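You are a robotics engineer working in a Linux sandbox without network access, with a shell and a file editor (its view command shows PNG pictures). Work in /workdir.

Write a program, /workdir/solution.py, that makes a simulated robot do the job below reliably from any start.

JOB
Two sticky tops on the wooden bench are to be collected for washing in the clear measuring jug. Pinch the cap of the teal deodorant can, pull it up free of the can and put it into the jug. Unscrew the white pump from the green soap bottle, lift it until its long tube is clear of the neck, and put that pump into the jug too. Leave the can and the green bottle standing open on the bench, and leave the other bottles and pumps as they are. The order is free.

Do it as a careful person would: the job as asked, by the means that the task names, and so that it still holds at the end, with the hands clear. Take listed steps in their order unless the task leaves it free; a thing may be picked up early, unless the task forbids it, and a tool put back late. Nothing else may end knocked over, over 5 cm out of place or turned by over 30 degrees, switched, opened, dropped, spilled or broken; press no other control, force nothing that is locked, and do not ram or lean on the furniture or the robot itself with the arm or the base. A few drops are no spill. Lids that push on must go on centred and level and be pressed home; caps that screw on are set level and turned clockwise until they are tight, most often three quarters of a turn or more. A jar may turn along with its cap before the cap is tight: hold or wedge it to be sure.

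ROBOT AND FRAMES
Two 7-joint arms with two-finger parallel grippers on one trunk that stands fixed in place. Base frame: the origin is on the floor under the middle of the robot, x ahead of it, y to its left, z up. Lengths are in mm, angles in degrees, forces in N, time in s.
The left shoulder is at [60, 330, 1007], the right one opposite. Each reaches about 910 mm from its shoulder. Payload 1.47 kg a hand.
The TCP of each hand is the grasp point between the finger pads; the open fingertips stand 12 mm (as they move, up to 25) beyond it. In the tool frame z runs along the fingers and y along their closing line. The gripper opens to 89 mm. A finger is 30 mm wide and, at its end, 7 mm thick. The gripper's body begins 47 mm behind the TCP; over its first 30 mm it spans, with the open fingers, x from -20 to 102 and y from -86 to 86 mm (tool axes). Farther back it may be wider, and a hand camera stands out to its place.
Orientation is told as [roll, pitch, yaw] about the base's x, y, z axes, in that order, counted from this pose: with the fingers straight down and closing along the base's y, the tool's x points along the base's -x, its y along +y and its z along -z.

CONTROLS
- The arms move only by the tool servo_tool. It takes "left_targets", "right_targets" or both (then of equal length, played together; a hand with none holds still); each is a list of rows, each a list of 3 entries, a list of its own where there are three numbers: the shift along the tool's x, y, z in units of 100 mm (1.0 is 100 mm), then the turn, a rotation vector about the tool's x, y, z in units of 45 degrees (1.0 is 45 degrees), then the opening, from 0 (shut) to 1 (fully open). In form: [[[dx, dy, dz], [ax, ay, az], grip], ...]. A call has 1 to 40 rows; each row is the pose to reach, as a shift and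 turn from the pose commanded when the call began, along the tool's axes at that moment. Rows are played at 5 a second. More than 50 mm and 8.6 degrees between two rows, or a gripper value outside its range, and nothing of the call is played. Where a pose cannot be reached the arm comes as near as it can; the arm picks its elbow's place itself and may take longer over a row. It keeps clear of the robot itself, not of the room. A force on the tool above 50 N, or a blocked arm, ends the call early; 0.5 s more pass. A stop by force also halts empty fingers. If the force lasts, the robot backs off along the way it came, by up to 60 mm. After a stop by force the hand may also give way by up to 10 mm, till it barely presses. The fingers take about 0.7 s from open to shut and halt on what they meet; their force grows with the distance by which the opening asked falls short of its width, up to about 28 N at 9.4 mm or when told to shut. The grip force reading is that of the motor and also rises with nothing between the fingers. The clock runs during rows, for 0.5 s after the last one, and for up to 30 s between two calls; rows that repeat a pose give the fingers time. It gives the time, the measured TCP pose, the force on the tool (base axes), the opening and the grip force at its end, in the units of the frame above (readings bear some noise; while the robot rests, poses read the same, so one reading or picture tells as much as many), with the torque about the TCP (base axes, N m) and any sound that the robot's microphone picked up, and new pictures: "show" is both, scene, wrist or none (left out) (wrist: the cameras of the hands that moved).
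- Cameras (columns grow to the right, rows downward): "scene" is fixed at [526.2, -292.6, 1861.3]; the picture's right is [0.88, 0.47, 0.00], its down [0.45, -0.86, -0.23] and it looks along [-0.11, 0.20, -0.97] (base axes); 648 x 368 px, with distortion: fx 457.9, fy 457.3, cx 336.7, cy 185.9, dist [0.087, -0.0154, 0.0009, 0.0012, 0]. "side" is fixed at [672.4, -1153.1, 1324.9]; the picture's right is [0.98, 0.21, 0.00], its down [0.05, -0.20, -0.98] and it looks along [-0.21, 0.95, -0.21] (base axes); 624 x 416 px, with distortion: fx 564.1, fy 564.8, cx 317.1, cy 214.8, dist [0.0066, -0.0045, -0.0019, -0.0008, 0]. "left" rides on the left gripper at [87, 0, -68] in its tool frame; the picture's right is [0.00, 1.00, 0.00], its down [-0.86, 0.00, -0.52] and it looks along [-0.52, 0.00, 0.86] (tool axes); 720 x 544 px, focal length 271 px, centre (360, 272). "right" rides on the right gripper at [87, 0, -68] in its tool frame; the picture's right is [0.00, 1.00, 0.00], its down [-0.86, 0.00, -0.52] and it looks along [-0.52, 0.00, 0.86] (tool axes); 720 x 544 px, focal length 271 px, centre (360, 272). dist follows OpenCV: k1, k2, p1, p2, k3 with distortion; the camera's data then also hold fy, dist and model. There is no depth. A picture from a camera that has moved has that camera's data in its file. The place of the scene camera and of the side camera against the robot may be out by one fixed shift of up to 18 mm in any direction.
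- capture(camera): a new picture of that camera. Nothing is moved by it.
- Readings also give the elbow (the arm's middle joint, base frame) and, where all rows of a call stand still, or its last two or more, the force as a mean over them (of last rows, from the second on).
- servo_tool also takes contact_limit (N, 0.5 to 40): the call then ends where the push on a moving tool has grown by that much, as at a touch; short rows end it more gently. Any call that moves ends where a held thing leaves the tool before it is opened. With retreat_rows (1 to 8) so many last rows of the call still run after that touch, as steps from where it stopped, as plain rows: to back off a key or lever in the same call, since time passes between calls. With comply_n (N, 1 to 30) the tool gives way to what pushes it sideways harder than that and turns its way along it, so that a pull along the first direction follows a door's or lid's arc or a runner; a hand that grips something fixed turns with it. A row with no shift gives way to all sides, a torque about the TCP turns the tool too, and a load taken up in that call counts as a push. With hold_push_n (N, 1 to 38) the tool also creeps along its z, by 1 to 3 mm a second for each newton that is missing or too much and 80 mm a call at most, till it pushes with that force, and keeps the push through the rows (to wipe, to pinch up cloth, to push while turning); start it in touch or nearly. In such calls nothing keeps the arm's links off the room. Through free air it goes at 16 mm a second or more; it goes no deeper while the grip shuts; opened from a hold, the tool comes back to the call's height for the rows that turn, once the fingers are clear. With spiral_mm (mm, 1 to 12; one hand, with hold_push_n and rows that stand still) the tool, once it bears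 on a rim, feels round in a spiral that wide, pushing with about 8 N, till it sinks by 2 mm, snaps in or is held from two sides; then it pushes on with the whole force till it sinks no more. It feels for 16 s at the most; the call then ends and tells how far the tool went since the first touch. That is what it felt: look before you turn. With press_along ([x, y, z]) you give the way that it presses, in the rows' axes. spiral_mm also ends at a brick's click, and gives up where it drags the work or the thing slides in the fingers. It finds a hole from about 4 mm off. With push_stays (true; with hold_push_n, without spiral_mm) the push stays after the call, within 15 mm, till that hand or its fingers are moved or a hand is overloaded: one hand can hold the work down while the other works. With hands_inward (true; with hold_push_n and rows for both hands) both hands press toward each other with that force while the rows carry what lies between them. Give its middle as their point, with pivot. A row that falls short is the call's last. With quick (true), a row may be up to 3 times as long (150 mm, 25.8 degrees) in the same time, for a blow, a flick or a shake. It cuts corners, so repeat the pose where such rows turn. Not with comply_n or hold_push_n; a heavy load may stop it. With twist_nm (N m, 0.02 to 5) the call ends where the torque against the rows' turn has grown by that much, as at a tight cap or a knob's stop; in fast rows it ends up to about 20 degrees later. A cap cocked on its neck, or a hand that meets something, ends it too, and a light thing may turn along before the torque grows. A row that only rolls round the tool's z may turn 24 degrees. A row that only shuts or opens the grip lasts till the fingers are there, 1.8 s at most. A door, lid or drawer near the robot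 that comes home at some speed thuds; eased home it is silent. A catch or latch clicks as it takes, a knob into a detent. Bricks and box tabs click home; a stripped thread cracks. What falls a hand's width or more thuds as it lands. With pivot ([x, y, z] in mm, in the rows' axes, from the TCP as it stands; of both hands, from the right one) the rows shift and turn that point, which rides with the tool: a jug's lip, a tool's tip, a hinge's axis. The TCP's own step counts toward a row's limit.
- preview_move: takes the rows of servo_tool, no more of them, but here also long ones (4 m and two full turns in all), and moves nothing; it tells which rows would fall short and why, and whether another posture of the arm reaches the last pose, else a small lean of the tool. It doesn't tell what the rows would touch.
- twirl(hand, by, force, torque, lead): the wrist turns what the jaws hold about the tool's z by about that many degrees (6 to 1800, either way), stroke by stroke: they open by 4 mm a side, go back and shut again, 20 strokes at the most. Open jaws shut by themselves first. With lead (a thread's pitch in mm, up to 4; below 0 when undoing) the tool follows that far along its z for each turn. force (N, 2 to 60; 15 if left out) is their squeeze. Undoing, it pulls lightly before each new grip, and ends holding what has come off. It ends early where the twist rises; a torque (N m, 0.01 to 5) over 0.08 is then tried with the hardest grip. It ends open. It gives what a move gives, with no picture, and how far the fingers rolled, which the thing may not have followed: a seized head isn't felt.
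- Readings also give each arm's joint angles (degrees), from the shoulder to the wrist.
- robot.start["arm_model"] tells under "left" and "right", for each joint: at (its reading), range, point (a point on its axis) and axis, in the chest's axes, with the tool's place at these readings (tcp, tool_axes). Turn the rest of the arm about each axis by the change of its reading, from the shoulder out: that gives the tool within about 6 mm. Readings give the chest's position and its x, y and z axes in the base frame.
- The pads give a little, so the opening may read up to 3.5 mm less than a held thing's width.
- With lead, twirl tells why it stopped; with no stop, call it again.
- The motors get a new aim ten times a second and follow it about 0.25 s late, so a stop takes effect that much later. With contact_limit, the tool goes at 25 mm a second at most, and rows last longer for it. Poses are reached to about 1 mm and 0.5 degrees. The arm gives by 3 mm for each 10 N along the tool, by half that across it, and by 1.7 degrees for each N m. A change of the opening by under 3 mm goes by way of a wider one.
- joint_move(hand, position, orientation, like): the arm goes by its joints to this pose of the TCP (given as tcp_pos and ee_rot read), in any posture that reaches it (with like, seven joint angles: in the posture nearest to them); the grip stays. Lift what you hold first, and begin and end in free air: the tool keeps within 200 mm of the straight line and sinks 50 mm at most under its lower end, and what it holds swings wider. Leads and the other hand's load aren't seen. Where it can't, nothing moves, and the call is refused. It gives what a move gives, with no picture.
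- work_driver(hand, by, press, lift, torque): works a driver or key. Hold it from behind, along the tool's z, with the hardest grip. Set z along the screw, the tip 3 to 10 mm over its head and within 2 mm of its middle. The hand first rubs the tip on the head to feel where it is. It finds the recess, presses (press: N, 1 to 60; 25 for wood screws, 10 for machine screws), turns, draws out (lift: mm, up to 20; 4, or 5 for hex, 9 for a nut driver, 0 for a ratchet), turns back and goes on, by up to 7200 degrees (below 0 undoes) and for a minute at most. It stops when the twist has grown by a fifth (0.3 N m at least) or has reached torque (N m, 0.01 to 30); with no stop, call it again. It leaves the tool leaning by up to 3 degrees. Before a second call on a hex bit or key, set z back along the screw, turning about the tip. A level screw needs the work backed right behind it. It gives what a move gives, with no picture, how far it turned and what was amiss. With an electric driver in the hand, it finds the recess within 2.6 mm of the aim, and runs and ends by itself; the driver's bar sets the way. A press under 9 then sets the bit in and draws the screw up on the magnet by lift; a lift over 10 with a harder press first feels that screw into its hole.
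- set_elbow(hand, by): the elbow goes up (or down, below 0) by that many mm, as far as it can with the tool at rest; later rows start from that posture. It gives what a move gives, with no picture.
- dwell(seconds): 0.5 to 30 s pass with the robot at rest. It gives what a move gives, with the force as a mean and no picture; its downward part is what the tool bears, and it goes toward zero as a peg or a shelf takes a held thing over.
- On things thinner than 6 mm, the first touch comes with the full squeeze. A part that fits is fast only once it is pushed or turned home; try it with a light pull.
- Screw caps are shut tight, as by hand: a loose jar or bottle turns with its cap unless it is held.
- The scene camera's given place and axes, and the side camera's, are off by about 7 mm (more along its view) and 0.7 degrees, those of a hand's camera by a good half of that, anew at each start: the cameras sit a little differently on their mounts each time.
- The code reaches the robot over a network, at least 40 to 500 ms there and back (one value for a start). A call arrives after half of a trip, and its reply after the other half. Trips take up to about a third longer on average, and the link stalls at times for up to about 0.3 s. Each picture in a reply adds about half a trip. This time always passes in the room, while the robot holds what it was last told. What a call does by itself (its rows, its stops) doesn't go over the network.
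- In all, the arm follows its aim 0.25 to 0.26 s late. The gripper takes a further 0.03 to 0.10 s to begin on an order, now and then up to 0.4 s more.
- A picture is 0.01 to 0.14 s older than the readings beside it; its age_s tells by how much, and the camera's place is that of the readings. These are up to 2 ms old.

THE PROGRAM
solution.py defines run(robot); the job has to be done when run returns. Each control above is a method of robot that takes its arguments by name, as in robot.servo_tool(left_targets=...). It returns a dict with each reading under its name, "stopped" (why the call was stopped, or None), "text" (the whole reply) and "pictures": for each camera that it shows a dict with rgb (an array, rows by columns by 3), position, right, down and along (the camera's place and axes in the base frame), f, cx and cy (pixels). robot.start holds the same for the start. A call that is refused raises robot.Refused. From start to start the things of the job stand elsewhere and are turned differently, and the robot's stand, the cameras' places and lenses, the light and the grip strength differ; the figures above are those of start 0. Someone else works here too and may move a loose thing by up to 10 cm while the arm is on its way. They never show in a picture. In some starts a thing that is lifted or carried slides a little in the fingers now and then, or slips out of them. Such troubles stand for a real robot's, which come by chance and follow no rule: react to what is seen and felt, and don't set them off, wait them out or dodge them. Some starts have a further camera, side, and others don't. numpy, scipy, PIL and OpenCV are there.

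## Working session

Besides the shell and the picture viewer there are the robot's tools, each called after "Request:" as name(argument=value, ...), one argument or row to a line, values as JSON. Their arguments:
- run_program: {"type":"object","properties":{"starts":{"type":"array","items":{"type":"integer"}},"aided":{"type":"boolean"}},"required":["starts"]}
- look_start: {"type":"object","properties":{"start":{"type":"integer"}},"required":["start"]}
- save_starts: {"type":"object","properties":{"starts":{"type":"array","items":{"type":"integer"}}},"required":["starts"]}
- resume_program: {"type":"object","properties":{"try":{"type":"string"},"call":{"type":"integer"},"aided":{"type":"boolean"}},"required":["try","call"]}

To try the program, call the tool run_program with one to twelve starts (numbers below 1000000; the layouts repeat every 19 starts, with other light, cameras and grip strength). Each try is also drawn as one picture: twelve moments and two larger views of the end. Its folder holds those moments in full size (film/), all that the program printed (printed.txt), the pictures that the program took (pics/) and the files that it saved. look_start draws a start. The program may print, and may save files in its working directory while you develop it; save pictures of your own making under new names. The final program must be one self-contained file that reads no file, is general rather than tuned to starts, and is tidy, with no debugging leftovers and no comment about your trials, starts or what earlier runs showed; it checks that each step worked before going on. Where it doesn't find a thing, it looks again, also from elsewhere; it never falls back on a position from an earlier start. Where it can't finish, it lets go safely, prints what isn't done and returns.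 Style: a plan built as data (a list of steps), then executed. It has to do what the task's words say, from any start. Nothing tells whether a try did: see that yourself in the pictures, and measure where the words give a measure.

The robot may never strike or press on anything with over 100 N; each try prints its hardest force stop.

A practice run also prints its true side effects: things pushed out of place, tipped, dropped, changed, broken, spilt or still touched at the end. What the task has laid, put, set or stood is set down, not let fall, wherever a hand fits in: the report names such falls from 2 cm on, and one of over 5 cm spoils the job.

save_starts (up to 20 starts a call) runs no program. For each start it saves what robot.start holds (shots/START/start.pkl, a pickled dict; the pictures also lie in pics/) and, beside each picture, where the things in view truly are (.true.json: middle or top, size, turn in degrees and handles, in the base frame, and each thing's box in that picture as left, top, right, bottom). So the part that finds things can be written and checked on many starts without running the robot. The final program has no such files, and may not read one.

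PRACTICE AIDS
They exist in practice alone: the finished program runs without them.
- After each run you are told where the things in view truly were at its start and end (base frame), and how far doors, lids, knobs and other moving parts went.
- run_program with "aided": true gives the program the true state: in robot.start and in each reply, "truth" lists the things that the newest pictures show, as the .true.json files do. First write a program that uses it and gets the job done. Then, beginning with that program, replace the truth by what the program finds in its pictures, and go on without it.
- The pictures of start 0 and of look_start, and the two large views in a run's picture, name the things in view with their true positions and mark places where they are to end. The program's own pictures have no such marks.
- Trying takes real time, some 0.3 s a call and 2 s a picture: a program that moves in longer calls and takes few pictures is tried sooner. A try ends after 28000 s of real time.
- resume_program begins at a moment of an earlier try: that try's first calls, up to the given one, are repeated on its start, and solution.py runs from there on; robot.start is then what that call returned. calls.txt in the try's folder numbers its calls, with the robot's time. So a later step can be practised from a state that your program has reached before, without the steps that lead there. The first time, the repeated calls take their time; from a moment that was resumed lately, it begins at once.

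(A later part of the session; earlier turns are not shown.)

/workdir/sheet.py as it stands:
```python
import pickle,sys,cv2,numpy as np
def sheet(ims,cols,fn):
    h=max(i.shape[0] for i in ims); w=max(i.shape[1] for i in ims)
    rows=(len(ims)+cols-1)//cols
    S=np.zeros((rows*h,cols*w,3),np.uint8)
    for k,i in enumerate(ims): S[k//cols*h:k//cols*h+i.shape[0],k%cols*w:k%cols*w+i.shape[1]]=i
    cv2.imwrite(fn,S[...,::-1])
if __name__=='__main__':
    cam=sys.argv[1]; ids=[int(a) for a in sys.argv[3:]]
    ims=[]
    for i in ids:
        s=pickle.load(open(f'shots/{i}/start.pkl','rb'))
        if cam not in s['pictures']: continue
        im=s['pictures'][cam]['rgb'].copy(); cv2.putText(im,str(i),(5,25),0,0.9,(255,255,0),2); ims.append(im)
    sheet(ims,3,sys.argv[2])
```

```bash
cd /workdir && cat src/d_plan.py
```

```text
# ---------------------------------------------------------------- choosing holds

Take = namedtuple("Take", "room grasp way_out q_high swept")
Hold = namedtuple("Hold", "room holder xy grasp q_high take")
Drop = namedtuple("Drop", "entry release")
STAND_OFF = 50.0
SWING_HEIGHT = BENCH + 285
PINCH_OPENING, COLLAR_OPENING = 70.0, 52.0
LEAST_ROOM, AMPLE_ROOM = 4.0, 22.0


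def posts_of(name, spot):
    """Upright cylinders (x, y, radius, top) that cover a standing thing."""
    parts = {
        "can": [(0, CAN_RADIUS, CAP_TOP)],
        "blue bottle": [(0, BOTTLE_RADIUS, BOTTLE_NECK)],
        "bottle": [(0, BOTTLE_RADIUS, BOTTLE_NECK), (0, 16, PUMP_TOP), (20, 10, PUMP_TOP),
                   (NOZZLE_REACH - 8, 8, PUMP_TOP)],
        "jug": [(0, JUG_RADIUS + 1, JUG_RIM), (-55, 18, JUG_RIM), (72, 11, JUG_RIM - 6), (94, 11, JUG_RIM - 12)],
    }[name]
    return [(*(spot.xy + reach * heading(spot.angle)[:2]), radius, top) for reach, radius, top in parts]


def cap_spheres(spot):
    return np.array([[*at(spot.xy, (CAP_BOTTOM + CAP_TOP) / 2), 32.0]])


def pump_spheres(spot):
    """Tube, collar, head and nozzle of the pump on its bottle; the first sphere is the tube's tip."""
    head = at(spot.xy, PUMP_TOP - 7)
    return np.vstack([chain([at(spot.xy, COLLAR_GRIP - TUBE_BELOW_TCP + 4), at(spot.xy, BOTTLE_NECK - 20)], 4, 7),
                      [[*at(spot.xy, BOTTLE_NECK - 4), 18], [*head, 13]],
                      chain([head, head + (NOZZLE_REACH - 6) * heading(spot.angle)], 7, 4)])


def side_grasp(xy, height, azimuth, dip):
    """The thing's axis lies between the front halves of the pads."""
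    rot = facing(azimuth, dip)
    return Pose(at(xy, height) - 11 * rot[:, 2], rot)


def stand_off(grasp):
    return shifted(grasp, -STAND_OFF * heading(bearing(grasp.R[:, 2])))


def raised(pose, height):
    return Pose(at(pose.p, height), pose.R)


def side_way_out(grasp):
    back = stand_off(grasp)
    return [back, raised(back, SWING_HEIGHT - 60), raised(back, SWING_HEIGHT)]


def track_room(arm, track, width, posts):
    """Least room between an arm along a track and the posts, the bench and the things lying on it."""
    return min(min(post_gap(arm.spheres(q, width), posts), lowest(arm.link_spheres(q)) - CLUTTER_TOP + 15)
               for q in track)


def side_grasps(arm, xy, stances, posts):
    """Side grasps of a standing thing, from the robot's side of it, as (room, grasp)."""
    outward = bearing(at(xy, 0) - arm.shoulder)
    grasps = [side_grasp(xy, height, azimuth, dip) for azimuth in range(-100, 101, 10) for height, dip in stances
              if abs(wrap(azimuth - outward)) < 115]
    return [(min(post_gap(hand_spheres(between(grasp, stand_off(grasp), share), FULL_OPEN), posts)
                 for share in (0, 0.5, 1)), grasp) for grasp in grasps]


def holder_posture(arm, grasp, posts):
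    """The best way down to a side grasp as (room, joints up high, joints when holding), or None."""
    best = None
    for q in arm.postures(grasp):
        track = arm.follow(q, side_way_out(grasp))
        if track is None:
            continue
        track = np.array(track)
        spare = min((track - arm.low).min(), (arm.high - track).min())
        straight_wrist = np.abs(track[:, 5]).min() < 15
        room = min(track_room(arm, track, FULL_OPEN, posts), 12 + 2 * spare)
        if not straight_wrist and (best is None or room > best[0]):
            best = (room, track[-1], q)
    return best


def cap_takes(arm, spot, posts):
    """Ways to pinch the cap; the way out leads straight up till it is off, then up and back along the hand."""
    found = []
    outward = bearing(at(spot.xy, 0) - arm.shoulder)
    for dip, swerve in [(90, s) for s in (0, -30, 30, -60, 60)] + [(d, s) for d in (70, 55, 42) for s in (0, -20, 20)]:
        rot = facing(outward + swerve, dip)
        grasp = Pose(at(spot.xy, CAP_TOP - 16) - 10 * rot[:, 2], rot)
        way_out = [shifted(grasp, 45 * UP), shifted(grasp, 65 * UP - 45 * rot[:, 2])]
        for q in arm.postures(grasp)[:1]:
            track = arm.follow(q, way_out)
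            if track is not None and min(q[5] for q in track) > 10:
                swept = np.vstack([arm.spheres(q, PINCH_OPENING) for q in track])
                found.append(Take(post_gap(swept, posts), grasp, way_out, track[-1], swept))
    return found


def collar_takes(arm, spot, posts):
    """Ways to grip the collar, the nozzle between the fingers and half a turn left in the wrist."""
    found = []
    for skew in (0, -14, 14):
        for azimuth in (spot.angle + skew, spot.angle + skew + 180):
            grasp = Pose(at(spot.xy, COLLAR_GRIP), facing(azimuth, 90))
            way_out = [shifted(grasp, 60 * UP), shifted(grasp, 160 * UP)]
            stroke = [Pose(grasp.p, turn(UP, a) @ grasp.R) for a in (90, 180)]
            for q in arm.postures(grasp):
                up, around = arm.follow(q, way_out), arm.follow(q, stroke)
                if up is not None and around is not None:
                    swept = np.vstack([arm.spheres(q, COLLAR_OPENING) for q in up + around])
                    found.append(Take(post_gap(swept, posts), grasp, way_out, up[-1], swept))
        if found:
            break
    return found


def choose_hold(arms, holder, item, spot, posts):
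    """The pair of a side grasp and a grasp of the top that leaves most room, or None."""
    takes = item.takes(arms[OTHER[holder]], spot, posts)
    pairs = []
    for room, grasp in side_grasps(arms[holder], spot.xy, item.stances, posts) if takes else []:
        hand = hand_spheres(grasp, item.body_width)
        detour = abs(wrap(bearing(grasp.R[:, 2]) - bearing(grasp.p - arms[holder].shoulder)))
        pairs += [(min(room, take.room, sphere_gap(hand, take.swept) + item.hand_allowance), detour, grasp, take)
                  for take in takes if room > LEAST_ROOM]
    best, postures = None, {}
    for bound, _, grasp, take in sorted(pairs, key=lambda pair: 0.1 * pair[1] - min(pair[0], 2 * AMPLE_ROOM)):
        if bound < LEAST_ROOM or (best and best.room >= min(bound, AMPLE_ROOM) - 1):
            continue
        if id(grasp) not in postures:
            postures[id(grasp)] = holder_posture(arms[holder], grasp, posts)
        if postures[id(grasp)]:
            room, q_high, q_holding = postures[id(grasp)]
            room = min(bound, room, sphere_gap(arms[holder].link_spheres(q_holding), take.swept) - 5)
            if room > LEAST_ROOM and (best is None or room > best.room):
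                best = Hold(room, holder, spot.xy, grasp, q_high, take)
    return best


def best_hold(arms, item, spot, posts):
    return choose_hold(arms, "right", item, spot, posts) or choose_hold(arms, "left", item, spot, posts)


def wall_gap(spheres, jug):
    """Room between each of the spheres and the wall of the jug."""
    off = np.linalg.norm(spheres[..., :2] - jug.xy, axis=-1)
    wall = np.interp(spheres[..., 2], [BENCH, JUG_RIM], [JUG_FOOT_RADIUS, JUG_RADIUS]) - 1
    return np.hypot(off - wall, np.maximum(spheres[..., 2] - JUG_RIM, 0)) - 1 - spheres[..., 3]


def lowering(rot, xy, load, opening, jug):
    """Entry and release pose for lowering the load into the jug at xy, or None where it doesn't go in."""
    level = Pose(at(xy, 0), rot)
    body = carried(load, level)
    spheres = np.vstack([body, hand_spheres(level, opening)])
    heights = np.arange(JUG_RIM + 20 - lowest(body), JUG_FLOOR - lowest(body) - 2, -2.0)
    gaps = wall_gap(spheres + heights[:, None, None] * [0, 0, 1, 0], jug).min(axis=1)
    free = heights[:np.argmax(np.r_[gaps, 0] < 3)]
    deepest = body[np.argmin(body[:, 2] - body[:, 3])]
    if not len(free) or free[-1] + body[:, 2].max() > JUG_RIM + 30 or apart(deepest, jug.xy) > JUG_FOOT_RADIUS:
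        return None
    return Drop(raised(level, free[0]), raised(level, free[-1]))


def drops(now, load, opening, jug, cost):
    """Ways to lower the load into the jug, the cheapest first."""
    found = []
    for tilt, lean in [(0, 0)] + [(t, a) for t in (14, 24, 34, 44) for a in range(0, 360, 30)]:
        for azimuth in range(0, 360, 45):
            rot = turn(heading(lean - 90), tilt) @ facing(azimuth, 90)
            swivel = np.linalg.norm(turn_between(now.R, rot))
            for back in (-8, 0, 8, 16, 24) if swivel < 140 else ():
                drop = lowering(rot, jug.xy - back * heading(lean)[:2], load, opening, jug)
                if drop:
                    found.append((cost(carried(load, drop.release)) + 0.1 * tilt + 0.04 * swivel, drop))
    return [drop for _, drop in sorted(found, key=lambda entry: entry[0])]
```

```bash
cd /workdir && cat src/e_job.py src/z_dev.py mk.sh lg.sh
```

```text
# ---------------------------------------------------------------- the state of the work

Item = namedtuple("Item", "top body top_width body_width opening stances hand_allowance takes spheres")
CAP = Item("cap", "can", 2 * CAN_RADIUS, 2 * CAN_RADIUS, PINCH_OPENING, [(BENCH + 88, 4), (BENCH + 75, 14)], 10,
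           cap_takes, cap_spheres)
PUMP = Item("pump", "bottle", COLLAR_WIDTH, 2 * BOTTLE_RADIUS, COLLAR_OPENING, [(BENCH + 59, 4)], 30,
            collar_takes, pump_spheres)
Load = namedtuple("Load", "hand spheres")
ON, IN_HAND, FALLEN, IN_JUG = "on", "in a hand", "fallen", "in the jug"
# Places of the left hand for looking at the bench: position, side that the camera is on, dip. The right mirrors them.
LOOKOUTS = [((370, 460, 1270), 125, 112), ((330, 220, 1290), 155, 105), ((520, 420, 1230), 95, 112)]
MOVED = 15.0


class Job:
    """What is known of the things, and what the hands are doing."""

    def __init__(self, robot):
        self.rig = Rig(robot)
        self.state = {CAP.top: ON, PUMP.top: ON}
        self.spots, self.homes, self.pointings = {}, {}, {}
        self.cap_place = None
        self.trail = {hand: [] for hand in HANDS}
        self.hold = self.load = None
        self.camera_offsets = {hand: np.zeros(3) for hand in HANDS}
        pictures = robot.start["pictures"]
        for hand in HANDS:
            self.camera_offsets[hand] = camera_offset(self.view(hand, pictures[hand]), self.rig.pose(hand),
                                                      self.rig.width(hand))
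        self.update([self.view(hand, pictures[hand]) for hand in HANDS])

    def view(self, hand, picture=None):
        picture = picture or self.rig.call("capture", camera=hand)["pictures"][hand]
        spheres = [self.rig.spheres(h) for h in HANDS]
        if self.load:
            spheres.append(carried(self.load.spheres, self.rig.pose(self.load.hand)))
        return View(picture, self.rig.pose(hand).R @ self.camera_offsets[hand], np.vstack(spheres))

    def look(self):
        return [self.view(hand) for hand in HANDS]

    def update(self, views):
        """Find the things anew; gives the names of those that were seen."""
        seen = []
        for name in SHAPES:
            last = self.spots.get(name)
            if (name == CAP.body and self.state[CAP.top] != ON) or (last and not in_sight(name, views, last)):
                continue
            xy = locate(name, views, last)
            if xy is None:
                continue
            if last is None or apart(xy, last.xy) > MOVED:
                self.homes[name], self.pointings[name] = xy, np.zeros(len(DIRECTIONS))
            if name in POINTERS:
                self.pointings[name] += pointing(views, POINTERS[name], xy)
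            self.spots[name] = Spot(xy, DIRECTIONS[np.argmax(self.pointings[name])])
            seen.append(name)
        if "jug" in seen and self.state[CAP.top] == IN_JUG:
            steep = [view for view in views if apart(view.position, self.spots["jug"].xy) < 160]
            self.cap_place = cap_in_jug(steep, self.spots["jug"]) if steep else self.cap_place
        return seen

    def confirm(self, name):
        """Look again: the thing must be seen, and still stand where it stood."""
        before = self.spots[name]
        if name not in self.update(self.look()):
            raise Setback(f"the {name} is not seen where it stood")
        if apart(before.xy, self.spots[name].xy) > MOVED:
            raise Setback(f"the {name} stands elsewhere now")

    def posts(self, *leave_out):
        return [post for name, spot in self.spots.items() if name not in leave_out for post in posts_of(name, spot)]

    def advance(self, hand, pose, **options):
        """Move on to the pose, keeping the way back."""
        self.trail[hand].append(self.rig.aim[hand])
        self.rig.reach(hand, pose, **options)

    def retrace(self, hand):
        trail, self.trail[hand] = self.trail[hand], []
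        if trail:
            self.rig.reach(hand, *trail[::-1])

    def park(self, hand, lookout=LOOKOUTS[0]):
        (x, y, z), azimuth, dip = lookout
        pose = Pose(np.array([x, SIDE[hand] * y, z], float), facing(SIDE[hand] * azimuth, dip))
        if steps_between(self.rig.aim[hand], pose, 5, 5) > 1:
            self.rig.swing(hand, pose, self.rig.arms[hand].postures(pose)[0])
        if self.rig.opening[hand] < FULL_OPEN:
            self.rig.grip(hand, FULL_OPEN)

    def touch_down(self, hand, depth):
        """Lower the hand gently by up to depth; True if it touched something."""
        return not self.rig.shift(hand, -depth * UP, pace=2.0, contact_limit=2.5)

    def relax(self, hand):
        """Give way to the force between the hands."""
        for _ in range(4):
            force = self.rig.force(hand)
            if np.linalg.norm(force) < 2.0:
                return
            self.rig.shift(hand, np.clip(0.3 * force, -3, 3), rest=2)

    def check_load(self):
        hand = self.load.hand
        if self.rig.width(hand) < 4:
            self.load = None
            raise Setback(f"the {hand} hand has lost what it carried")


# ---------------------------------------------------------------- steps

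def find(job, item):
    """Look for the thing and the jug, from other places too."""
    wanted = {item.body, "jug"}
    for lookout in LOOKOUTS:
        for hand in HANDS:
            job.park(hand, lookout)
        wanted -= set(job.update(job.look()))
        if not wanted:
            break
        for name in wanted:
            job.spots.pop(name, None)
    for hand in HANDS:
        job.park(hand)
    if wanted:
        raise Setback("can't find the " + " or the ".join(sorted(wanted)))


def roomier_place(job, item):
    """The nearest bare place where the thing can be held, with the hand and the grasp that take it there."""
    arms, spot, posts = job.rig.arms, job.spots[item.body], job.posts(item.body)
    views = job.look()
    takes = sorted(((hand, take) for hand in HANDS for take in item.takes(arms[hand], spot, posts)),
                   key=lambda entry: -min(entry[1].room, AMPLE_ROOM))
    for reach, way in [(reach, heading(a)) for reach in (30, 44, 70, 100) for a in range(0, 360, 45)]:
        shift = reach * way
        new, short = (Spot(spot.xy + share * way[:2], spot.angle) for share in (reach, reach - 12))
        swept = chain([at(spot.xy, BENCH + 50) + 0.3 * shift, at(new.xy, BENCH + 50)], item.body_width / 2, 5)
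        ground = rings(new.xy, (item.body_width / 2 + 5, BENCH), (item.body_width / 4, BENCH))
        ground = ground[np.linalg.norm(ground[:, :2] - spot.xy, axis=1) > item.body_width / 2 + 8]
        bare = np.max([view.sample("wood", ground) * view.sample("open", ground) for view in views], axis=0)
        if post_gap(swept, posts) < 8 or bare.mean() < 0.7:
            continue
        hold = best_hold(arms, item, short, posts) and best_hold(arms, item, new, posts)
        for hand, take in takes if hold and hold.room > 2 * LEAST_ROOM else []:
            there = [shifted(pose, shift) for pose in [take.grasp] + take.way_out]
            track = arms[hand].follow(take.q_high, [take.grasp] + there)
            if track and track_room(arms[hand], track, item.opening, posts) > LEAST_ROOM:
                return shift, hand, take
    raise Setback(f"there is no room to hold the {item.body}")


def close_on_top(job, item, hand, take, xy):
    """Come down on the top from the end of the take's way out; the take was planned for a thing at xy."""
    rig = job.rig
    rig.swing(hand, take.way_out[-1], take.q_high)
    rig.grip(hand, item.opening)
    for pose in take.way_out[-2::-1] + [take.grasp]:
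        if job.hold is None:
            job.confirm(item.body)
        job.advance(hand, shifted(pose, at(job.spots[item.body].xy - xy, 0)),
                    **({"contact_limit": 5} if pose is take.grasp else {}))
    rig.grip(hand, 0)
    if not rig.grips(hand, item.top_width):
        raise Setback(f"the fingers closed to {rig.width(hand):.0f} mm, which is not the {item.top}")


def make_room(job, item):
    """Where two hands can't get at the thing, stand it a little to one side."""
    rig, spot = job.rig, job.spots[item.body]
    if best_hold(rig.arms, item, spot, job.posts(item.body)):
        return
    shift, hand, take = roomier_place(job, item)
    close_on_top(job, item, hand, take, spot.xy)
    rig.shift(hand, 4 * UP)
    arrived = rig.shift(hand, shift, pace=10.0)
    job.trail[hand] = [shifted(pose, shift) for pose in job.trail[hand]]
    job.touch_down(hand, 15)
    job.spots[item.body] = Spot(job.spots[item.body].xy + shift[:2], spot.angle)
    rig.grip(hand, item.opening)
    job.retrace(hand)
    job.park(hand)
    if not arrived:
        raise Setback(f"the {item.body} did not get to its new place")


def hold_body(job, item):
    rig = job.rig
    hold = best_hold(rig.arms, item, job.spots[item.body], job.posts(item.body))
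    if hold is None:
        raise Setback(f"there is no room to hold the {item.body}")
    hand, way_in = hold.holder, side_way_out(hold.grasp)[::-1] + [hold.grasp]
    rig.swing(hand, way_in[0], hold.q_high)
    for pose in way_in[1:]:
        job.confirm(item.body)
        goal = shifted(pose, at(job.spots[item.body].xy - hold.xy, 0))
        if post_gap(hand_spheres(goal, FULL_OPEN), job.posts(item.body)) < -2:
            raise Setback(f"something stands in the way to the {item.body}")
        job.advance(hand, goal, **({"contact_limit": 6} if pose is hold.grasp else {}))
    job.confirm(item.body)
    rig.grip(hand, 0)
    if not rig.grips(hand, item.body_width):
        raise Setback(f"the fingers closed to {rig.width(hand):.0f} mm, which is not the {item.body}")
    job.hold = hold
    # Closing has centred the thing between the fingers.
    spot, pose = job.spots[item.body], rig.pose(hand)
    across = pose.R[:2, 1]
    job.spots[item.body] = Spot(spot.xy + across * np.dot(pose.p[:2] - spot.xy, across), spot.angle)


def grip_top(job, item):
    hand = OTHER[job.hold.holder]
    close_on_top(job, item, hand, job.hold.take, job.hold.xy)
    job.load = Load(hand, in_tool(item.spheres(job.spots[item.body]), job.rig.pose(hand)))
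    job.relax(hand)


def lift_clear(job, item, rise):
    """Take the loosened top up by rise and on along the way out, and see that both hands still have their part."""
    rig, hand, holder = job.rig, job.load.hand, job.hold.holder
    rig.reach(hand, shifted(rig.aim[hand], rise * UP), pace=8.0, rest=2, contact_limit=25)
    if np.linalg.norm(rig.force(hand)) > 3 or not rig.grips(holder, item.body_width):
        raise Setback(f"the {item.top} did not come free of the {item.body}")
    job.state[item.top] = IN_HAND
    take, job.trail[hand] = job.hold.take, []
    end = take.way_out[-1].p + at(rig.aim[hand].p - take.grasp.p, 0)
    rig.move(hand, Pose(end, rig.aim[hand].R))
    job.check_load()


def pull_cap(job, item):
    lift_clear(job, item, 45.0)


def comes_free(job, hand):
    """Try the pump with a light pull; where it is still fast, ease it back."""
    rig = job.rig
    rig.shift(hand, 4 * UP, pace=2.0, rest=3)
    if rig.force(hand)[2] > -1.5:
        return True
    rig.shift(hand, -4 * UP)
    return False


def unscrew_pump(job, item):
    """Half turns anticlockwise, following the thread; between them the hand goes back above the nozzle."""
    rig, hand = job.rig, job.load.hand
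    for _ in range(8):
        for angle in (40, 50, 90):
            if not rig.roll(hand, angle, rise=THREAD_LEAD * angle / 360, rest=2):
                raise Setback("the hand was stopped while it turned the pump")
            job.relax(hand)
        if comes_free(job, hand):
            return lift_clear(job, item, 30.0)
        rig.grip(hand, item.opening)
        rig.reach(hand, shifted(rig.aim[hand], 55 * UP))
        rig.roll(hand, -180, pace=23.0)
        rig.reach(hand, shifted(rig.aim[hand], -55 * UP), contact_limit=5)
        rig.grip(hand, 0)
        if not rig.grips(hand, item.top_width):
            raise Setback("the fingers did not close on the collar again")
        job.load = Load(hand, job.load.spheres * [-1, -1, 1, 1])
    raise Setback("the pump does not come unscrewed")


def way_home(job, item):
    """The shift that takes a thing that was stood aside back toward its place, as far as the hand has room."""
    rig, hand = job.rig, job.hold.holder
    gone = at(job.homes[item.body] - job.spots[item.body].xy, 0)
    for share in (1.0, 0.8, 0.6, 0.4) if np.linalg.norm(gone) > 35 else ():
        there = shifted(rig.aim[hand], share * gone)
        track = rig.arms[hand].follow(rig.joints(hand), [there] + side_way_out(there))
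        if track and track_room(rig.arms[hand], track, FULL_OPEN, job.posts(item.body)) > LEAST_ROOM:
            return share * gone
    return np.zeros(3)


def make_way(job, poses):
    """Take the loaded hand toward the jug, to where the other can leave through the poses."""
    rig, hand = job.rig, job.load.hand
    arm, other, now = rig.arms[hand], rig.arms[OTHER[hand]], rig.aim[hand]
    leaving = other.follow(rig.joints(OTHER[hand]), poses) or [rig.joints(OTHER[hand])]
    swept = np.vstack([other.spheres(q, FULL_OPEN) for q in leaving])
    holding = rig.spheres(OTHER[hand])

    def loaded(q):
        return np.vstack([arm.spheres(q, rig.width(hand)), carried(job.load.spheres, arm.forward(q)[0])])

    room_now = min(sphere_gap(loaded(rig.joints(hand)), holding), 15.0)
    places = [now] + [shifted(now, reach * heading(a)) for reach in (40, 80, 130, 190, 260) for a in range(0, 360, 30)]
    for pose in sorted(places, key=lambda pose: 1.2 * apart(pose.p, now.p) + apart(pose.p, job.spots["jug"].xy)):
        track = arm.follow(rig.joints(hand), [pose]) if pose.p[0] > WORK_AREA[0][0] + 90 else None
        if (track and sphere_gap(loaded(track[-1]), swept) > 20
                and min(sphere_gap(loaded(q), holding) for q in track) > room_now - 2):
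            rig.move(hand, pose)
            return


def release_body(job, item):
    """Stand the thing on the bench, in its own place, and take the holding hand away."""
    if job.hold is None:
        return
    rig, hand = job.rig, job.hold.holder
    shift = way_home(job, item)
    there = shifted(rig.aim[hand], shift)
    if job.load:
        make_way(job, [there] + side_way_out(there))
    if shift.any():
        rig.move(hand, shifted(rig.aim[hand], 3 * UP), shifted(there, 3 * UP), pace=10.0)
        job.spots[item.body] = Spot(job.spots[item.body].xy + shift[:2], job.spots[item.body].angle)
    if not job.touch_down(hand, 30):
        print(f"The {item.body} was not felt to stand on the bench.")
    job.hold = None
    job.trail[hand] = side_way_out(rig.aim[hand])[:0:-1] + [raised(stand_off(there), rig.aim[hand].p[2] + 3)]
    rig.grip(hand, FULL_OPEN)
    job.retrace(hand)
    job.park(hand)


def choose_drop(job, item):
    rig, hand = job.rig, job.load.hand
    arm, jug, posts = rig.arms[hand], job.spots["jug"], job.posts("jug", item.body)

    def cost(spheres):
        if item is CAP:
            return lowest(spheres)
        crowding = 0 if job.cap_place is None else max(0, 55 - apart(spheres[0], job.cap_place))
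        return lowest(spheres) + abs(apart(spheres[0], jug.xy) - 36) + 2 * crowding

    for drop in drops(rig.aim[hand], job.load.spheres, rig.width(hand) + 12, jug, cost)[:150]:
        over = raised(drop.entry, max(drop.entry.p[2], rig.aim[hand].p[2] - 20))
        for way in ([over, drop.entry, drop.release], [drop.entry, drop.release]):
            track = arm.follow(rig.joints(hand), way)
            if track and min(q[5] for q in track) > 10 and track_room(arm, track, rig.width(hand), posts) > LEAST_ROOM:
                return way
    raise Setback(f"the {hand} hand finds no way into the jug")


def put_in_jug(job, item):
    rig, hand = job.rig, job.load.hand
    job.check_load()
    job.update(job.look())
    planned, way = job.spots["jug"].xy, choose_drop(job, item)
    rig.move(hand, *way[:-1], pace=20.0)
    job.check_load()
    job.confirm("jug")
    release = shifted(way[-1], at(job.spots["jug"].xy - planned, 0))
    rig.move(hand, raised(release, rig.aim[hand].p[2]))
    job.advance(hand, shifted(release, 22 * UP), pace=5.0, contact_limit=4)
    if job.touch_down(hand, 22):
        rig.shift(hand, 2 * UP)
    job.check_load()
    rig.grip(hand, rig.width(hand) + 10)
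    job.load = None
    job.state[item.top] = IN_JUG
    job.retrace(hand)
    job.update(job.look())
    job.park(hand)


def pick_up(job, item):
    raise Setback("fallen")


def recover(job, item):
    """After a setback: stand what is held on the bench, and bring the hands up into free air."""
    rig = job.rig
    if job.state[item.top] == IN_HAND and (job.load is None or rig.width(job.load.hand) < 4):
        job.state[item.top] = FALLEN
    if job.state[item.top] != IN_HAND:
        job.load = None
    for hand in HANDS:
        if job.hold and hand == job.hold.holder:
            continue
        if not (job.load and hand == job.load.hand) and rig.opening[hand] == 0:
            rig.grip(hand, min(FULL_OPEN, max(rig.width(hand) + 20, item.opening)))
        job.retrace(hand)
        if not (job.load and hand == job.load.hand):
            job.park(hand)
    release_body(job, item)


# ---------------------------------------------------------------- the plan

Step = namedtuple("Step", "text item state action")
PLAN = [
    Step("find the can and the jug", CAP, ON, find),
    Step("make room to hold the can", CAP, ON, make_room),
    Step("hold the can", CAP, ON, hold_body),
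    Step("pinch the cap", CAP, ON, grip_top),
    Step("pull the cap up off the can", CAP, ON, pull_cap),
    Step("leave the can standing", CAP, IN_HAND, release_body),
    Step("pick up the fallen cap", CAP, FALLEN, pick_up),
    Step("put the cap into the jug", CAP, IN_HAND, put_in_jug),
    Step("find the green bottle and the jug", PUMP, ON, find),
    Step("make room to hold the bottle", PUMP, ON, make_room),
    Step("hold the bottle", PUMP, ON, hold_body),
    Step("grip the collar of the pump", PUMP, ON, grip_top),
    Step("unscrew the pump and lift its tube clear", PUMP, ON, unscrew_pump),
    Step("leave the bottle standing", PUMP, IN_HAND, release_body),
    Step("pick up the fallen pump", PUMP, FALLEN, pick_up),
    Step("put the pump into the jug", PUMP, IN_HAND, put_in_jug),
]
TRIES = 4


def carry_out(job, item):
    """Do the steps that the item's state calls for; after a setback, take them up again from the first."""
    for _ in range(TRIES):
        try:
            for step in PLAN:
                if step.item is item and step.state == job.state[item.top]:
                    print(step.text)
                    step.action(job, item)
            return
        except Setback as setback:
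            print(f"Setback: {setback}.")
            recover(job, item)


def run(robot):
    job = Job(robot)
    for item in (CAP, PUMP):
        carry_out(job, item)
    print(job.state)


# ---- development only
_log = open("log.txt", "w")
_truth = {}
_print = print
def print(*a):
    if a[0] not in [step.text for step in PLAN]: _print(str(a[0])[:130])
    _log.write("## " + " ".join(map(str, a)) + "\n"); _log.flush()
def _f(v, n=0): return ",".join(f"{a:.{n}f}" for a in v)
def _note(reply):
    seen = set()
    for o in reply.get("truth") or []:
        n = o["name"]
        if n not in ("deodorant can", "lid", "measuring jug", "soap bottle", "soap pump"): continue
        c = np.array(o["centre"], float)
        if n == "measuring jug": c = c - 14.6 * heading(o["yaw"])
        key = (n, tuple(o["size"]))
        k = sum(1 for s in seen if s[0] == key); seen.add((key, k))
        old = _truth.setdefault(key, [])
        d = [np.linalg.norm(c - p) + 0.3 * abs(o["tilt"] - t) for p, t in old]
        if not d or min(d) > 2.5:
            old.append((c, o["tilt"])); _log.write(f"      TRUE {n} {_f(c)} yaw {o['yaw']} tilt {o['tilt']}\n")
_call = Rig.call
_n = [0]
def _logged(self, control, **arguments):
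    reply = _call(self, control, **arguments); _n[0] += 1
    L = self.reading
    h = arguments.get("hand") or arguments.get("camera") or ("left" if "left_targets" in arguments else "right")
    if control == "capture": _log.write(f"{_n[0]} capture {h}\n")
    else:
        o = OTHER[h]
        ex = [l for l in reply["text"].split("\n") if l and not l.startswith(("left", "right", "time_s", "chest"))]
        _log.write(f"{_n[0]} t{L['time_s']:.0f} {control[:5]} {h[0]} p {_f(L[h+'_tcp_pos'],1)} r {_f(L[h+'_ee_rot'])} F {_f(L[h+'_contact_force'],1)} M {_f(L[h+'_moment'],2)} w {L[h+'_grip_width']} q {_f(L[h+'_joint angles'])} | {_f(L[o+'_contact_force'])} w {L[o+'_grip_width']} {ex or ''}\n")
    _note(reply); _log.flush()
    return reply
Rig.call = _logged
_update = Job.update
def _logged_update(self, views):
    seen = _update(self, views)
    _log.write("      SEEN " + "; ".join(f"{n} {_f(self.spots[n].xy,1)} {self.spots[n].angle:.0f}" for n in seen) + (f" cap {_f(self.cap_place)}" if self.cap_place is not None else "") + "\n")
    return seen
Job.update = _logged_update
import pickle as _pickle
_metas = []
_view_init = View.__init__
def _logged_view(self, picture, shift, spheres):
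    _view_init(self, picture, shift, spheres)
    self.tag = len(_metas)
    _metas.append(dict(n=_n[0], picture={k: v for k, v in picture.items() if k != "rgb"}, shift=shift, spheres=spheres.astype(np.float32),
                       truth={k: v[-1] for k, v in _truth.items()}))
    _pickle.dump(_metas, open("views.pkl", "wb"))
View.__init__ = _logged_view
_run = run
def run(robot):
    _note(robot.start)
    _run(robot)
#!/bin/bash
# usage: mk.sh [dev]
cd /workdir
if [ "$1" = dev ]; then cat src/[a-e]_*.py src/z_dev.py > solution.py; else cat src/[a-e]_*.py > solution.py; fi
python3 -m py_compile solution.py && wc -l solution.py
#!/bin/bash
# lg.sh run 'from' 'to'
sed -n "/$2/,/${3:-NOPE}/p" runs/$1/log.txt | grep -v capture | sed 's/ M [^ ]* / /; s/servo //; s/stopped in row/STOP/; s/: the force on the tool changed.*/ force/; s/blue bottle/blue/' | cut -c1-${4:-140}
```

```bash
cd /workdir && ls runs; ./lg.sh 009_start11 '## hold the bottle' '' 200 | head -40
```

```text
002_start0
003_start0
004_start0
005_start0
006_start0
007_start0
007_start1
007_start2
008_start17
008_start2
008_start3
008_start4
008_start5
008_start6
008_start7
008_start8
009_start10
009_start1000
009_start11
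009_start12
009_start13
009_start14
009_start15
009_start16
009_start18
009_start2001
009_start3002
009_start9
## hold the bottle
46 t85 r p 369.8,-459.3,1284.7 r 0,-22,55 F -0.5,0.2,0.6 w 88.3 q -40,-16,-1,82,24,114,94 | 0,-0,0 w 88.7 
47 t88 joint r p 440.8,241.2,1135.2 r 2,86,172 F 0.2,0.8,0.3 w 88.3 q 73,35,6,75,-90,88,109 | 0,1,-0 w 88.7 
      SEEN bottle 501.8,230.9 90; jug 470.7,60.3 -153; blue 671.4,128.4 -180 cap 457,79
50 t91 r p 441.8,241.9,1074.2 r 2,86,171 F 0.6,0.7,-0.1 w 88.3 q 73,38,6,78,-91,87,116 | 0,-0,0 w 88.7 
      SEEN bottle 501.1,230.9 90; jug 468.6,60.4 -153; blue 670.8,127.7 -180 cap 457,79
53 t93 r p 441.6,241.7,1064.6 r 1,86,171 F -0.1,-0.3,-0.5 w 88.3 q 73,38,6,79,-91,87,117 | -1,0,0 w 88.7 
## Setback: the right hand was stopped on its way (fell short).
54 t95 r p 440.6,241.9,1135.4 r -0,86,170 F 0.3,0.0,0.2 w 88.3 q 73,35,6,75,-90,88,109 | -0,-0,-0 w 88.7 
55 t98 joint r p 369.3,-460.2,1270.4 r 0,-22,55 F -1.0,-1.4,0.3 w 88.3 q -39,-18,-1,86,23,111,93 | 1,-1,0 w 88.7 
## find the green bottle and the jug
      SEEN bottle 501.1,230.8 90; jug 471.5,64.7 -153; blue 676.4,129.2 -180 cap 457,79
## make room to hold the bottle
## hold the bottle
58 t104 joint r p 441.3,241.4,1135.2 r -1,86,169 F -0.8,0.4,-0.2 w 88.3 q 73,35,5,75,-90,87,109 | 0,-0,0 w 88.7 
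      SEEN bottle 501.9,230.8 90; jug 470.8,60.5 -153; blue 672.8,132.7 -180 cap 457,79
61 t107 r p 441.7,241.2,1075.2 r -1,86,169 F 0.5,0.3,-0.4 w 88.3 q 73,38,5,79,-90,87,116 | 0,-0,-1 w 88.7 
      SEEN bottle 501.2,230.8 90; jug 469.4,59.2 -153; blue 671.5,127.7 -180 cap 457,79
64 t110 r p 441.8,241.3,1063.5 r -2,86,168 F 0.9,-0.8,0.0 w 88.3 q 73,38,5,79,-90,87,117 | -1,0,0 w 88.7 
## Setback: the right hand was stopped on its way (fell short).
65 t112 r p 440.4,241.4,1134.3 r -0,86,170 F 0.1,-0.9,-0.1 w 88.3 q 73,35,5,75,-90,87,109 | 0,-0,-0 w 88.7 
66 t115 joint r p 369.3,-459.9,1269.9 r 0,-22,55 F 0.6,-0.4,-0.2 w 88.3 q -40,-18,-0,87,24,112,93 | -1,-1,-0 w 88.7 
## find the green bottle and the jug
      SEEN bottle 501.2,230.8 90; jug 470.9,64.9 -153; blue 676.4,129.2 -180 cap 457,79
## make room to hold the bottle
## hold the bottle
69 t120 joint r p 441.9,240.6,1134.8 r 1,86,170 F -0.6,-0.7,0.5 w 88.3 q 74,35,5,75,-90,88,109 | 0,0,1 w 88.7 
      SEEN bottle 502.0,230.8 90; jug 470.9,60.8 -153; blue 672.8,134.1 -180 cap 457,79
72 t124 r p 442.6,241.5,1074.5 r 0,86,170 F -0.4,-0.6,0.7 w 88.3 q 74,38,5,78,-90,87,116 | 0,-0,-1 w 88.7 
      SEEN bottle 501.3,231.5 90; jug 469.5,60.2 -153; blue 670.0,128.4 -180 cap 457,79
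75 t126 r p 442.3,242.5,1060.9 r -0,86,170 F -0.3,-0.6,0.0 w 88.3 q 74,39,4,79,-90,87,117 | -1,-0,-0 w 88.7 
## Setback: the right hand was stopped on its way (fell short).
76 t128 r p 440.8,239.8,1134.5 r 2,86,172 F 0.4,0.4,0.4 w 88.3 q 74,34,5,75,-89,87,109 | -0,0,-0 w 88.7 
77 t131 joint r p 370.3,-460.5,1270.3 r -0,-22,55 F -0.8,1.1,0.0 w 88.3 q -40,-18,-1,87,24,111,93 | 0,0,0 w 88.7 
## find the green bottle and the jug
      SEEN bottle 500.6,230.7 90; jug 471.0,64.5 -153; blue 675.7,129.9 -180 cap 457,79
## make room to hold the bottle
## hold the bottle
80 t136 joint r p 440.4,241.4,1134.6 r 2,86,172 F 0.2,-0.5,0.0 w 88.3 q 74,35,5,75,-90,87,109 | -1,0,-0 w 88.7 
      SEEN bottle 502.1,230.7 90; jug 471.0,60.4 -153; blue 670.8,128.5 -180 cap 457,79
```

```bash
cd /workdir && ./lg.sh 009_start2001 '## find the green' '' 200 | head -70
```

```text
## find the green bottle and the jug
      SEEN bottle 548.3,175.3 90; jug 448.2,40.9 93; blue 722.9,73.5 -180 cap 431,58
## make room to hold the bottle
52 t109 joint l p 548.2,175.6,1134.7 r 0,0,90 F -0.3,0.7,-0.3 w 89.0 q 7,9,12,78,-2,93,-71 | 0,-0,0 w 88.9 
      TRUE soap bottle 850,220,906 yaw -170.0 tilt 0
53 t111 l p 548.1,175.6,1134.8 r 0,0,90 F 0.4,-0.1,-0.5 w 52.1 q 7,9,12,78,-2,93,-71 | 1,0,-1 w 88.9 
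      SEEN bottle 552.6,181.8 90; jug 448.9,41.6 93; blue 746.9,79.2 -180 cap 429,51
56 t114 l p 552.1,182.2,1036.0 r 0,0,90 F 0.3,-0.1,0.5 w 52.1 q 6,7,12,97,-1,76,-72 | -0,-0,1 w 88.9 
      SEEN bottle 551.2,181.9 90; jug 448.9,40.8 90; blue 750.9,77.9 -180 cap 421,55
59 t120 l p 550.7,182.0,974.9 r 0,0,90 F 0.5,0.7,0.5 w 52.1 q 6,8,12,106,-2,66,-72 | -0,-1,0 w 88.9 
60 t122 l p 550.7,182.0,975.2 r 0,0,90 F 0.2,-0.4,-0.2 w 31.2 q 6,8,12,106,-2,66,-72 | 0,-0,-0 w 88.9 
61 t123 l p 551.0,181.9,979.7 r 0,0,90 F 0.1,-0.4,0.0 w 31.2 q 6,8,12,106,-2,67,-72 | -1,-0,0 w 88.9 
      TRUE soap bottle 551,180,910 yaw 90.0 tilt 1
      TRUE soap pump 551,180,920 yaw 90.0 tilt 1
62 t125 l p 582.5,213.2,979.3 r 0,0,90 F 0.2,-0.8,0.0 w 31.2 q 4,12,10,100,-2,68,-76 | 0,0,-0 w 88.9 
      TRUE soap bottle 582,211,910 yaw 90.0 tilt 1
      TRUE soap pump 582,211,919 yaw 90.0 tilt 1
63 t127 l p 581.9,212.9,975.5 r 0,0,90 F 0.2,-0.4,0.4 w 31.2 q 4,12,10,100,-2,67,-76 | 1,0,-0 w 88.9 ["STOP 4 (left hand) force
      TRUE soap bottle 581,211,906 yaw 90.0 tilt 1
      TRUE soap pump 582,211,915 yaw 90.0 tilt 1
64 t129 l p 581.9,212.9,975.5 r 0,0,90 F -0.7,0.3,0.3 w 52.4 q 4,12,10,100,-2,67,-76 | 0,1,-1 w 88.9 
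65 t131 l p 580.4,206.3,1135.0 r 0,0,90 F -0.5,-0.6,0.5 w 52.4 q 5,14,11,71,-3,94,-75 | -1,-0,-0 w 88.9 
66 t136 joint l p 370.0,460.2,1270.3 r 0,-22,-55 F 0.3,-0.4,0.6 w 52.4 q -40,-18,-0,87,24,111,93 | -0,0,-0 w 88.9 
67 t138 l p 370.2,460.1,1270.0 r 0,-22,-55 F -1.0,0.7,0.3 w 88.8 q -40,-18,-0,87,24,111,93 | -1,-0,0 w 88.9 
## hold the bottle
68 t142 joint r p 524.5,234.1,1134.2 r -2,86,158 F 0.3,0.3,-0.9 w 88.9 q 70,52,0,48,-86,90,100 | -1,-1,-1 w 88.8 
      SEEN bottle 596.3,207.3 111; blue 726.9,84.8 -180 cap 421,55
## Setback: the bottle stands elsewhere now.
71 t147 joint r p 370.1,-459.8,1269.8 r -0,-22,55 F -0.1,0.4,0.2 w 88.9 q -39,-18,-1,87,23,111,94 | -1,1,-0 w 88.8 
## find the green bottle and the jug
      SEEN bottle 579.3,206.5 87; jug 448.8,41.4 93; blue 721.2,67.8 -180 cap 421,55
## make room to hold the bottle
## hold the bottle
74 t154 joint r p 522.2,227.4,1134.9 r 3,86,163 F -0.3,-0.2,0.7 w 88.9 q 70,49,0,52,-86,89,101 | 1,-0,1 w 88.8 
      SEEN bottle 597.6,207.9 114; jug 440.3,36.4 93; blue 717.6,75.7 -180 cap 421,55
## Setback: the bottle stands elsewhere now.
77 t159 joint r p 370.5,-460.6,1270.3 r -0,-22,55 F 0.6,-0.6,-0.4 w 88.9 q -40,-17,-0,86,24,112,93 | -0,-1,0 w 88.8 
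## find the green bottle and the jug
      SEEN bottle 579.2,207.1 87; jug 448.8,42.0 93; blue 721.2,67.9 -180 cap 421,55
## make room to hold the bottle
## hold the bottle
80 t165 joint r p 521.8,228.4,1134.2 r 2,86,162 F -0.5,-0.1,0.1 w 88.9 q 70,50,0,52,-86,90,101 | 1,0,-0 w 88.8 
      SEEN bottle 598.2,207.1 114; jug 440.3,37.0 93; blue 725.4,85.5 -180 cap 421,55
## Setback: the bottle stands elsewhere now.
83 t171 joint r p 370.2,-459.5,1270.0 r -0,-22,55 F 0.7,0.4,-0.8 w 88.9 q -39,-18,-1,86,23,111,93 | 0,0,1 w 88.8 
## find the green bottle and the jug
      SEEN bottle 579.1,207.0 87; jug 448.8,42.6 93; blue 721.1,67.8 -180 cap 421,55
## make room to hold the bottle
## hold the bottle
86 t177 joint r p 522.0,227.2,1135.7 r -3,86,158 F 0.8,-1.3,0.6 w 88.9 q 70,49,1,53,-87,90,102 | -0,0,0 w 88.8 
      SEEN bottle 597.4,207.0 114; jug 440.3,36.2 93; blue 724.5,85.5 -180 cap 421,55
## Setback: the bottle stands elsewhere now.
89 t183 joint r p 369.8,-461.0,1270.5 r -0,-22,55 F 0.4,0.1,0.6 w 88.9 q -40,-18,-1,86,24,111,93 | -1,-1,0 w 88.8 
## {'cap': 'in the jug', 'pump': 'on'}
```

```bash
cd /workdir && ls runs/009_start11 runs/009_start11/film | head -40; cat runs/009_start11/calls.txt | sed -n 50,56p | cut -c1-600; cat rv.py
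```

```text
runs/009_start11:
calls.txt
film
film.png
log.txt
pics
printed.txt
solution.py
views.pkl

runs/009_start11/film:
00_0s.png
01_12s.png
02_25s.png
03_43s.png
04_54s.png
05_65s.png
06_76s.png
07_88s.png
08_99s.png
09_121s.png
10_136s.png
11_146s.png
50 91.0 s servo_tool
51 91.2 s capture
52 91.7 s capture
53 93.3 s servo_tool
54 95.1 s servo_tool
55 98.5 s joint_move
56 98.7 s capture
"""Reload the views of a run."""
import pickle,glob,json,sys,time
for f in sorted(glob.glob('/workdir/src/[a-e]_*.py')): exec(open(f).read())
from sheet import sheet
np.set_printoptions(precision=1,suppress=True,linewidth=200)
def metas(run):
    M=pickle.load(open(f'runs/{run}/views.pkl','rb')); files=sorted(f for f in glob.glob(f'runs/{run}/pics/*.png') if 'left' in f or 'right' in f)
    pos=[np.array(json.load(open(f[:-4]+'.json'))['position']) for f in files]; k=2
    for i,m in enumerate(M):
        if m['n']==0: m['file']=files[0] if np.linalg.norm(pos[0]-m['picture']['position'])<1 else files[1]
        else:
            while np.linalg.norm(pos[k]-m['picture']['position'])>1: k+=1
            m['file']=files[k]; k+=1
    return M[2:]
def mkview(m):
    p=dict(m['picture']); p['rgb']=cv2.imread(m['file'])[...,::-1]; v=View(p,m['shift'],m['spheres'].astype(float)); v.raw=p['rgb']; v.name=m['file'].split('/')[-1][:-4]; return v
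def crop(v,centre,size,pts=(),im=None,out=330):
    c=v.project(np.array(centre,float)); r=size*v.focal/np.dot(centre-v.position,v.axes[2]); k=out/(2*r)
    A=np.array([[k,0,-k*(c[0]-r)],[0,k,-k*(c[1]-r)]])
    im=(255*(v.raw/255.)**.65).astype(np.uint8) if im is None else im
    if im.ndim==2: im=(np.dstack([im]*3)*255).astype(np.uint8)
    o=cv2.warpAffine(im,A,(out,out),flags=cv2.INTER_CUBIC)
    for P,col in zip(pts,[(255,0,0),(0,160,255),(255,255,0)]):
        for u in v.project(np.reshape(P,(-1,3))):
            u=A@[*u,1]
            if np.abs(u).max()<5000: cv2.circle(o,(int(round(u[0])),int(round(u[1]))),1,col,-1)
    cv2.putText(o,v.name,(3,14),0,.5,(255,255,0),1); return o
```

```bash
cd /workdir && for r in 009_start12 009_start1000 ; do echo $r; grep -n -B3 "Setback" runs/$r/log.txt | cut -c1-180 | head -12; done; echo; for r in runs/00[789]_*; do echo -n "$r: "; grep -A14 '## hold the bottle' $r/log.txt | grep -E 'servo' | tail -1 | cut -c1-140; done
```

```text
009_start12
90-51 capture right
91-      SEEN bottle 511.3,224.4 96; jug 496.0,66.2 -120; blue bottle 675.5,127.0 -180 cap 493,98
92-52 t96 servo r p 443.6,234.7,1036.1 r -1,86,169 F 0.0,0.2,0.4 M 0.00,0.01,-0.03 w 88.6 q 72,39,6,82,-91,87,121 | 0,-0,0 w 88.7 
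93:## Setback: the right hand was stopped on its way (fell short).
009_start1000
90-51 capture right
91-      SEEN bottle 500.8,230.0 87; jug 495.3,72.4 -117; blue bottle 672.3,127.3 -180 cap 492,94
92-52 t88 servo r p 440.9,239.6,1065.0 r -2,86,168 F -1.2,0.2,-0.2 M -0.02,-0.02,0.00 w 88.9 q 74,38,5,80,-90,87,118 | -1,0,0 w 88.9 
93:## Setback: the right hand was stopped on its way (fell short).
--
108-62 capture right
109-      SEEN bottle 500.9,230.0 87; jug 494.6,72.6 -117; blue bottle 673.0,127.3 -180 cap 492,94
110-63 t102 servo r p 440.4,239.8,1066.9 r 1,86,171 F -0.4,0.0,-0.1 M 0.00,-0.02,0.02 w 88.9 q 74,38,4,79,-90,87,117 | -0,-0,0 w 88.9 
111:## Setback: the right hand was stopped on its way (fell short).
--
126-73 capture right
127-      SEEN bottle 500.9,230.1 87; jug 496.0,72.1 -117; blue bottle 673.7,130.2 -180 cap 492,94

runs/007_start0: 56 t92 servo r p 450.5,145.4,910.0 r -1,86,159 F 0.0,0.4,0.5 M 0.00,-0.02,0.02 w 88.4 q 71,44,4,93,-86,92,138 | 0,-1,0 w 88.8 
runs/007_start1: 55 t95 servo r p 544.2,130.8,910.0 r -1,86,159 F 0.4,-0.1,0.5 M 0.01,0.00,0.00 w 88.8 q 63,47,2,88,-92,84,135 | 1,-0,-0 w 88.8 
runs/007_start2: 55 t106 servo r p 455.8,202.6,910.6 r 1,86,-149 F 0.0,-0.7,0.3 M 0.00,0.00,0.01 w 89.0 q 60,28,3,119,-141,59,158 | 0,-0,1 w 88.8 
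runs/008_start17: 76 t122 servo r p 540.9,130.8,910.4 r -1,86,169 F 0.0,0.1,0.3 M -0.02,0.01,0.00 w 88.6 q 60,40,3,99,-102,77,140 | -1,0,0 w 88.8 
runs/008_start2: 55 t104 servo r p 453.0,201.6,911.1 r -1,86,-151 F -0.3,-1.0,0.4 M 0.01,-0.01,-0.03 w 88.8 q 59,28,4,119,-141,60,158 | -0,0,0 w 89.0 
runs/008_start3: 59 t95 servo r p 488.2,182.8,908.7 r 1,86,171 F -0.6,-0.5,0.8 M 0.03,0.00,0.04 w 88.7 q 68,45,3,92,-96,82,136 | -1,0,0 w 88.6 
runs/008_start4: 52 t103 servo r p 447.8,151.0,910.0 r 1,86,-149 F -0.2,0.1,-0.1 M 0.02,-0.02,-0.05 w 88.7 q 57,21,4,130,-145,62,162 | 0,0,0 w 88.6 
runs/008_start5: 54 t91 servo r p 448.7,200.5,910.0 r 1,86,-149 F 0.1,0.8,-0.4 M 0.03,-0.02,-0.01 w 89.0 q 59,27,5,120,-141,61,158 | -0,1,1 w 88.6 
runs/008_start6: 76 t118 servo r p 574.4,213.4,909.9 r 1,86,161 F 0.0,-0.2,-0.2 M 0.02,0.01,-0.01 w 88.7 q 66,67,-1,54,-88,83,121 | 1,-0,1 w 88.7 
runs/008_start7: 57 t88 servo r p 489.9,125.9,910.0 r -1,86,-161 F 0.6,-1.3,0.3 M 0.03,0.01,0.01 w 88.9 q 57,24,2,126,-136,63,159 | 0,-1,0 w 88.9 
runs/008_start8: 64 t97 servo r p 493.0,177.7,907.6 r 3,86,-157 F 0.2,-0.5,-0.5 M 0.01,-0.01,0.01 w 88.8 q 49,31,14,116,-134,66,151 | 0,1,-0 w 89.1 
runs/009_start10: 58 t93 servo r p 491.7,181.1,909.9 r 1,86,-179 F 0.1,-0.1,-0.3 M 0.00,-0.03,-0.01 w 89.1 q 67,39,1,102,-105,73,142 | 0,-0,-0 w 88.9 
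runs/009_start1000: 86 t130 servo r p 443.1,229.6,1133.6 r -1,86,179 F 0.5,-0.4,0.7 M 0.01,-0.02,0.01 w 88.9 q 70,24,6,91,-95,76,114 | -0,-0,1 w 88.9 
runs/009_start11: 87 t142 servo r p 439.9,241.5,1133.8 r 2,86,172 F 0.1,-0.3,-0.1 M -0.02,-0.01,0.00 w 88.3 q 74,34,5,75,-89,87,109 | 0,0,1 w 88.7 
runs/009_start12: 66 t118 servo r p 492.7,228.8,910.2 r -1,86,179 F 0.0,-0.4,-0.3 M 0.01,0.01,-0.02 w 88.6 q 67,46,3,90,-104,74,137 | 0,-0,-0 w 88.7 
runs/009_start13: 58 t105 servo r p 489.6,181.3,909.6 r -3,86,166 F 0.2,0.4,0.6 M -0.02,-0.01,-0.02 w 88.6 q 68,45,4,92,-96,82,137 | 1,0,1 w 88.7 
runs/009_start14: 55 t92 servo r p 489.9,181.4,908.8 r 0,86,170 F 0.8,-0.4,0.2 M 0.01,-0.01,0.02 w 89.0 q 68,45,2,92,-96,81,137 | 0,0,-0 w 88.5 
runs/009_start15: 54 t95 servo r p 446.1,157.7,908.9 r 0,86,-160 F 0.7,0.0,0.8 M 0.01,0.00,0.00 w 88.8 q 51,26,15,125,-131,70,153 | -0,1,1 w 88.6 
runs/009_start16: 52 t84 servo r p 441.4,220.3,909.8 r -1,86,-171 F 0.3,-0.3,0.1 M 0.03,-0.01,0.00 w 88.5 q 69,37,4,106,-112,72,144 | 0,0,1 w 88.1 
runs/009_start18: 52 t94 servo r p 443.7,110.7,909.3 r 1,86,-159 F 0.2,-0.1,0.6 M 0.03,-0.03,0.02 w 88.9 q 60,19,4,134,-132,68,159 | -0,0,-0 w 88.7 
runs/009_start2001: runs/009_start3002: 56 t88 servo r p 447.2,148.4,911.2 r -3,86,158 F -0.5,-1.1,0.6 M 0.02,0.02,-0.03 w 88.4 q 71,44,5,93,-86,93,137 | 0,0,0 w 88.9 
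runs/009_start9: 55 t100 servo r p 450.9,150.9,910.9 r -1,86,-150 F 0.2,-1.1,0.3 M 0.00,-0.04,0.01 w 88.4 q 48,22,13,130,-146,64,160 | -1,-0,0 w 89.0 
```

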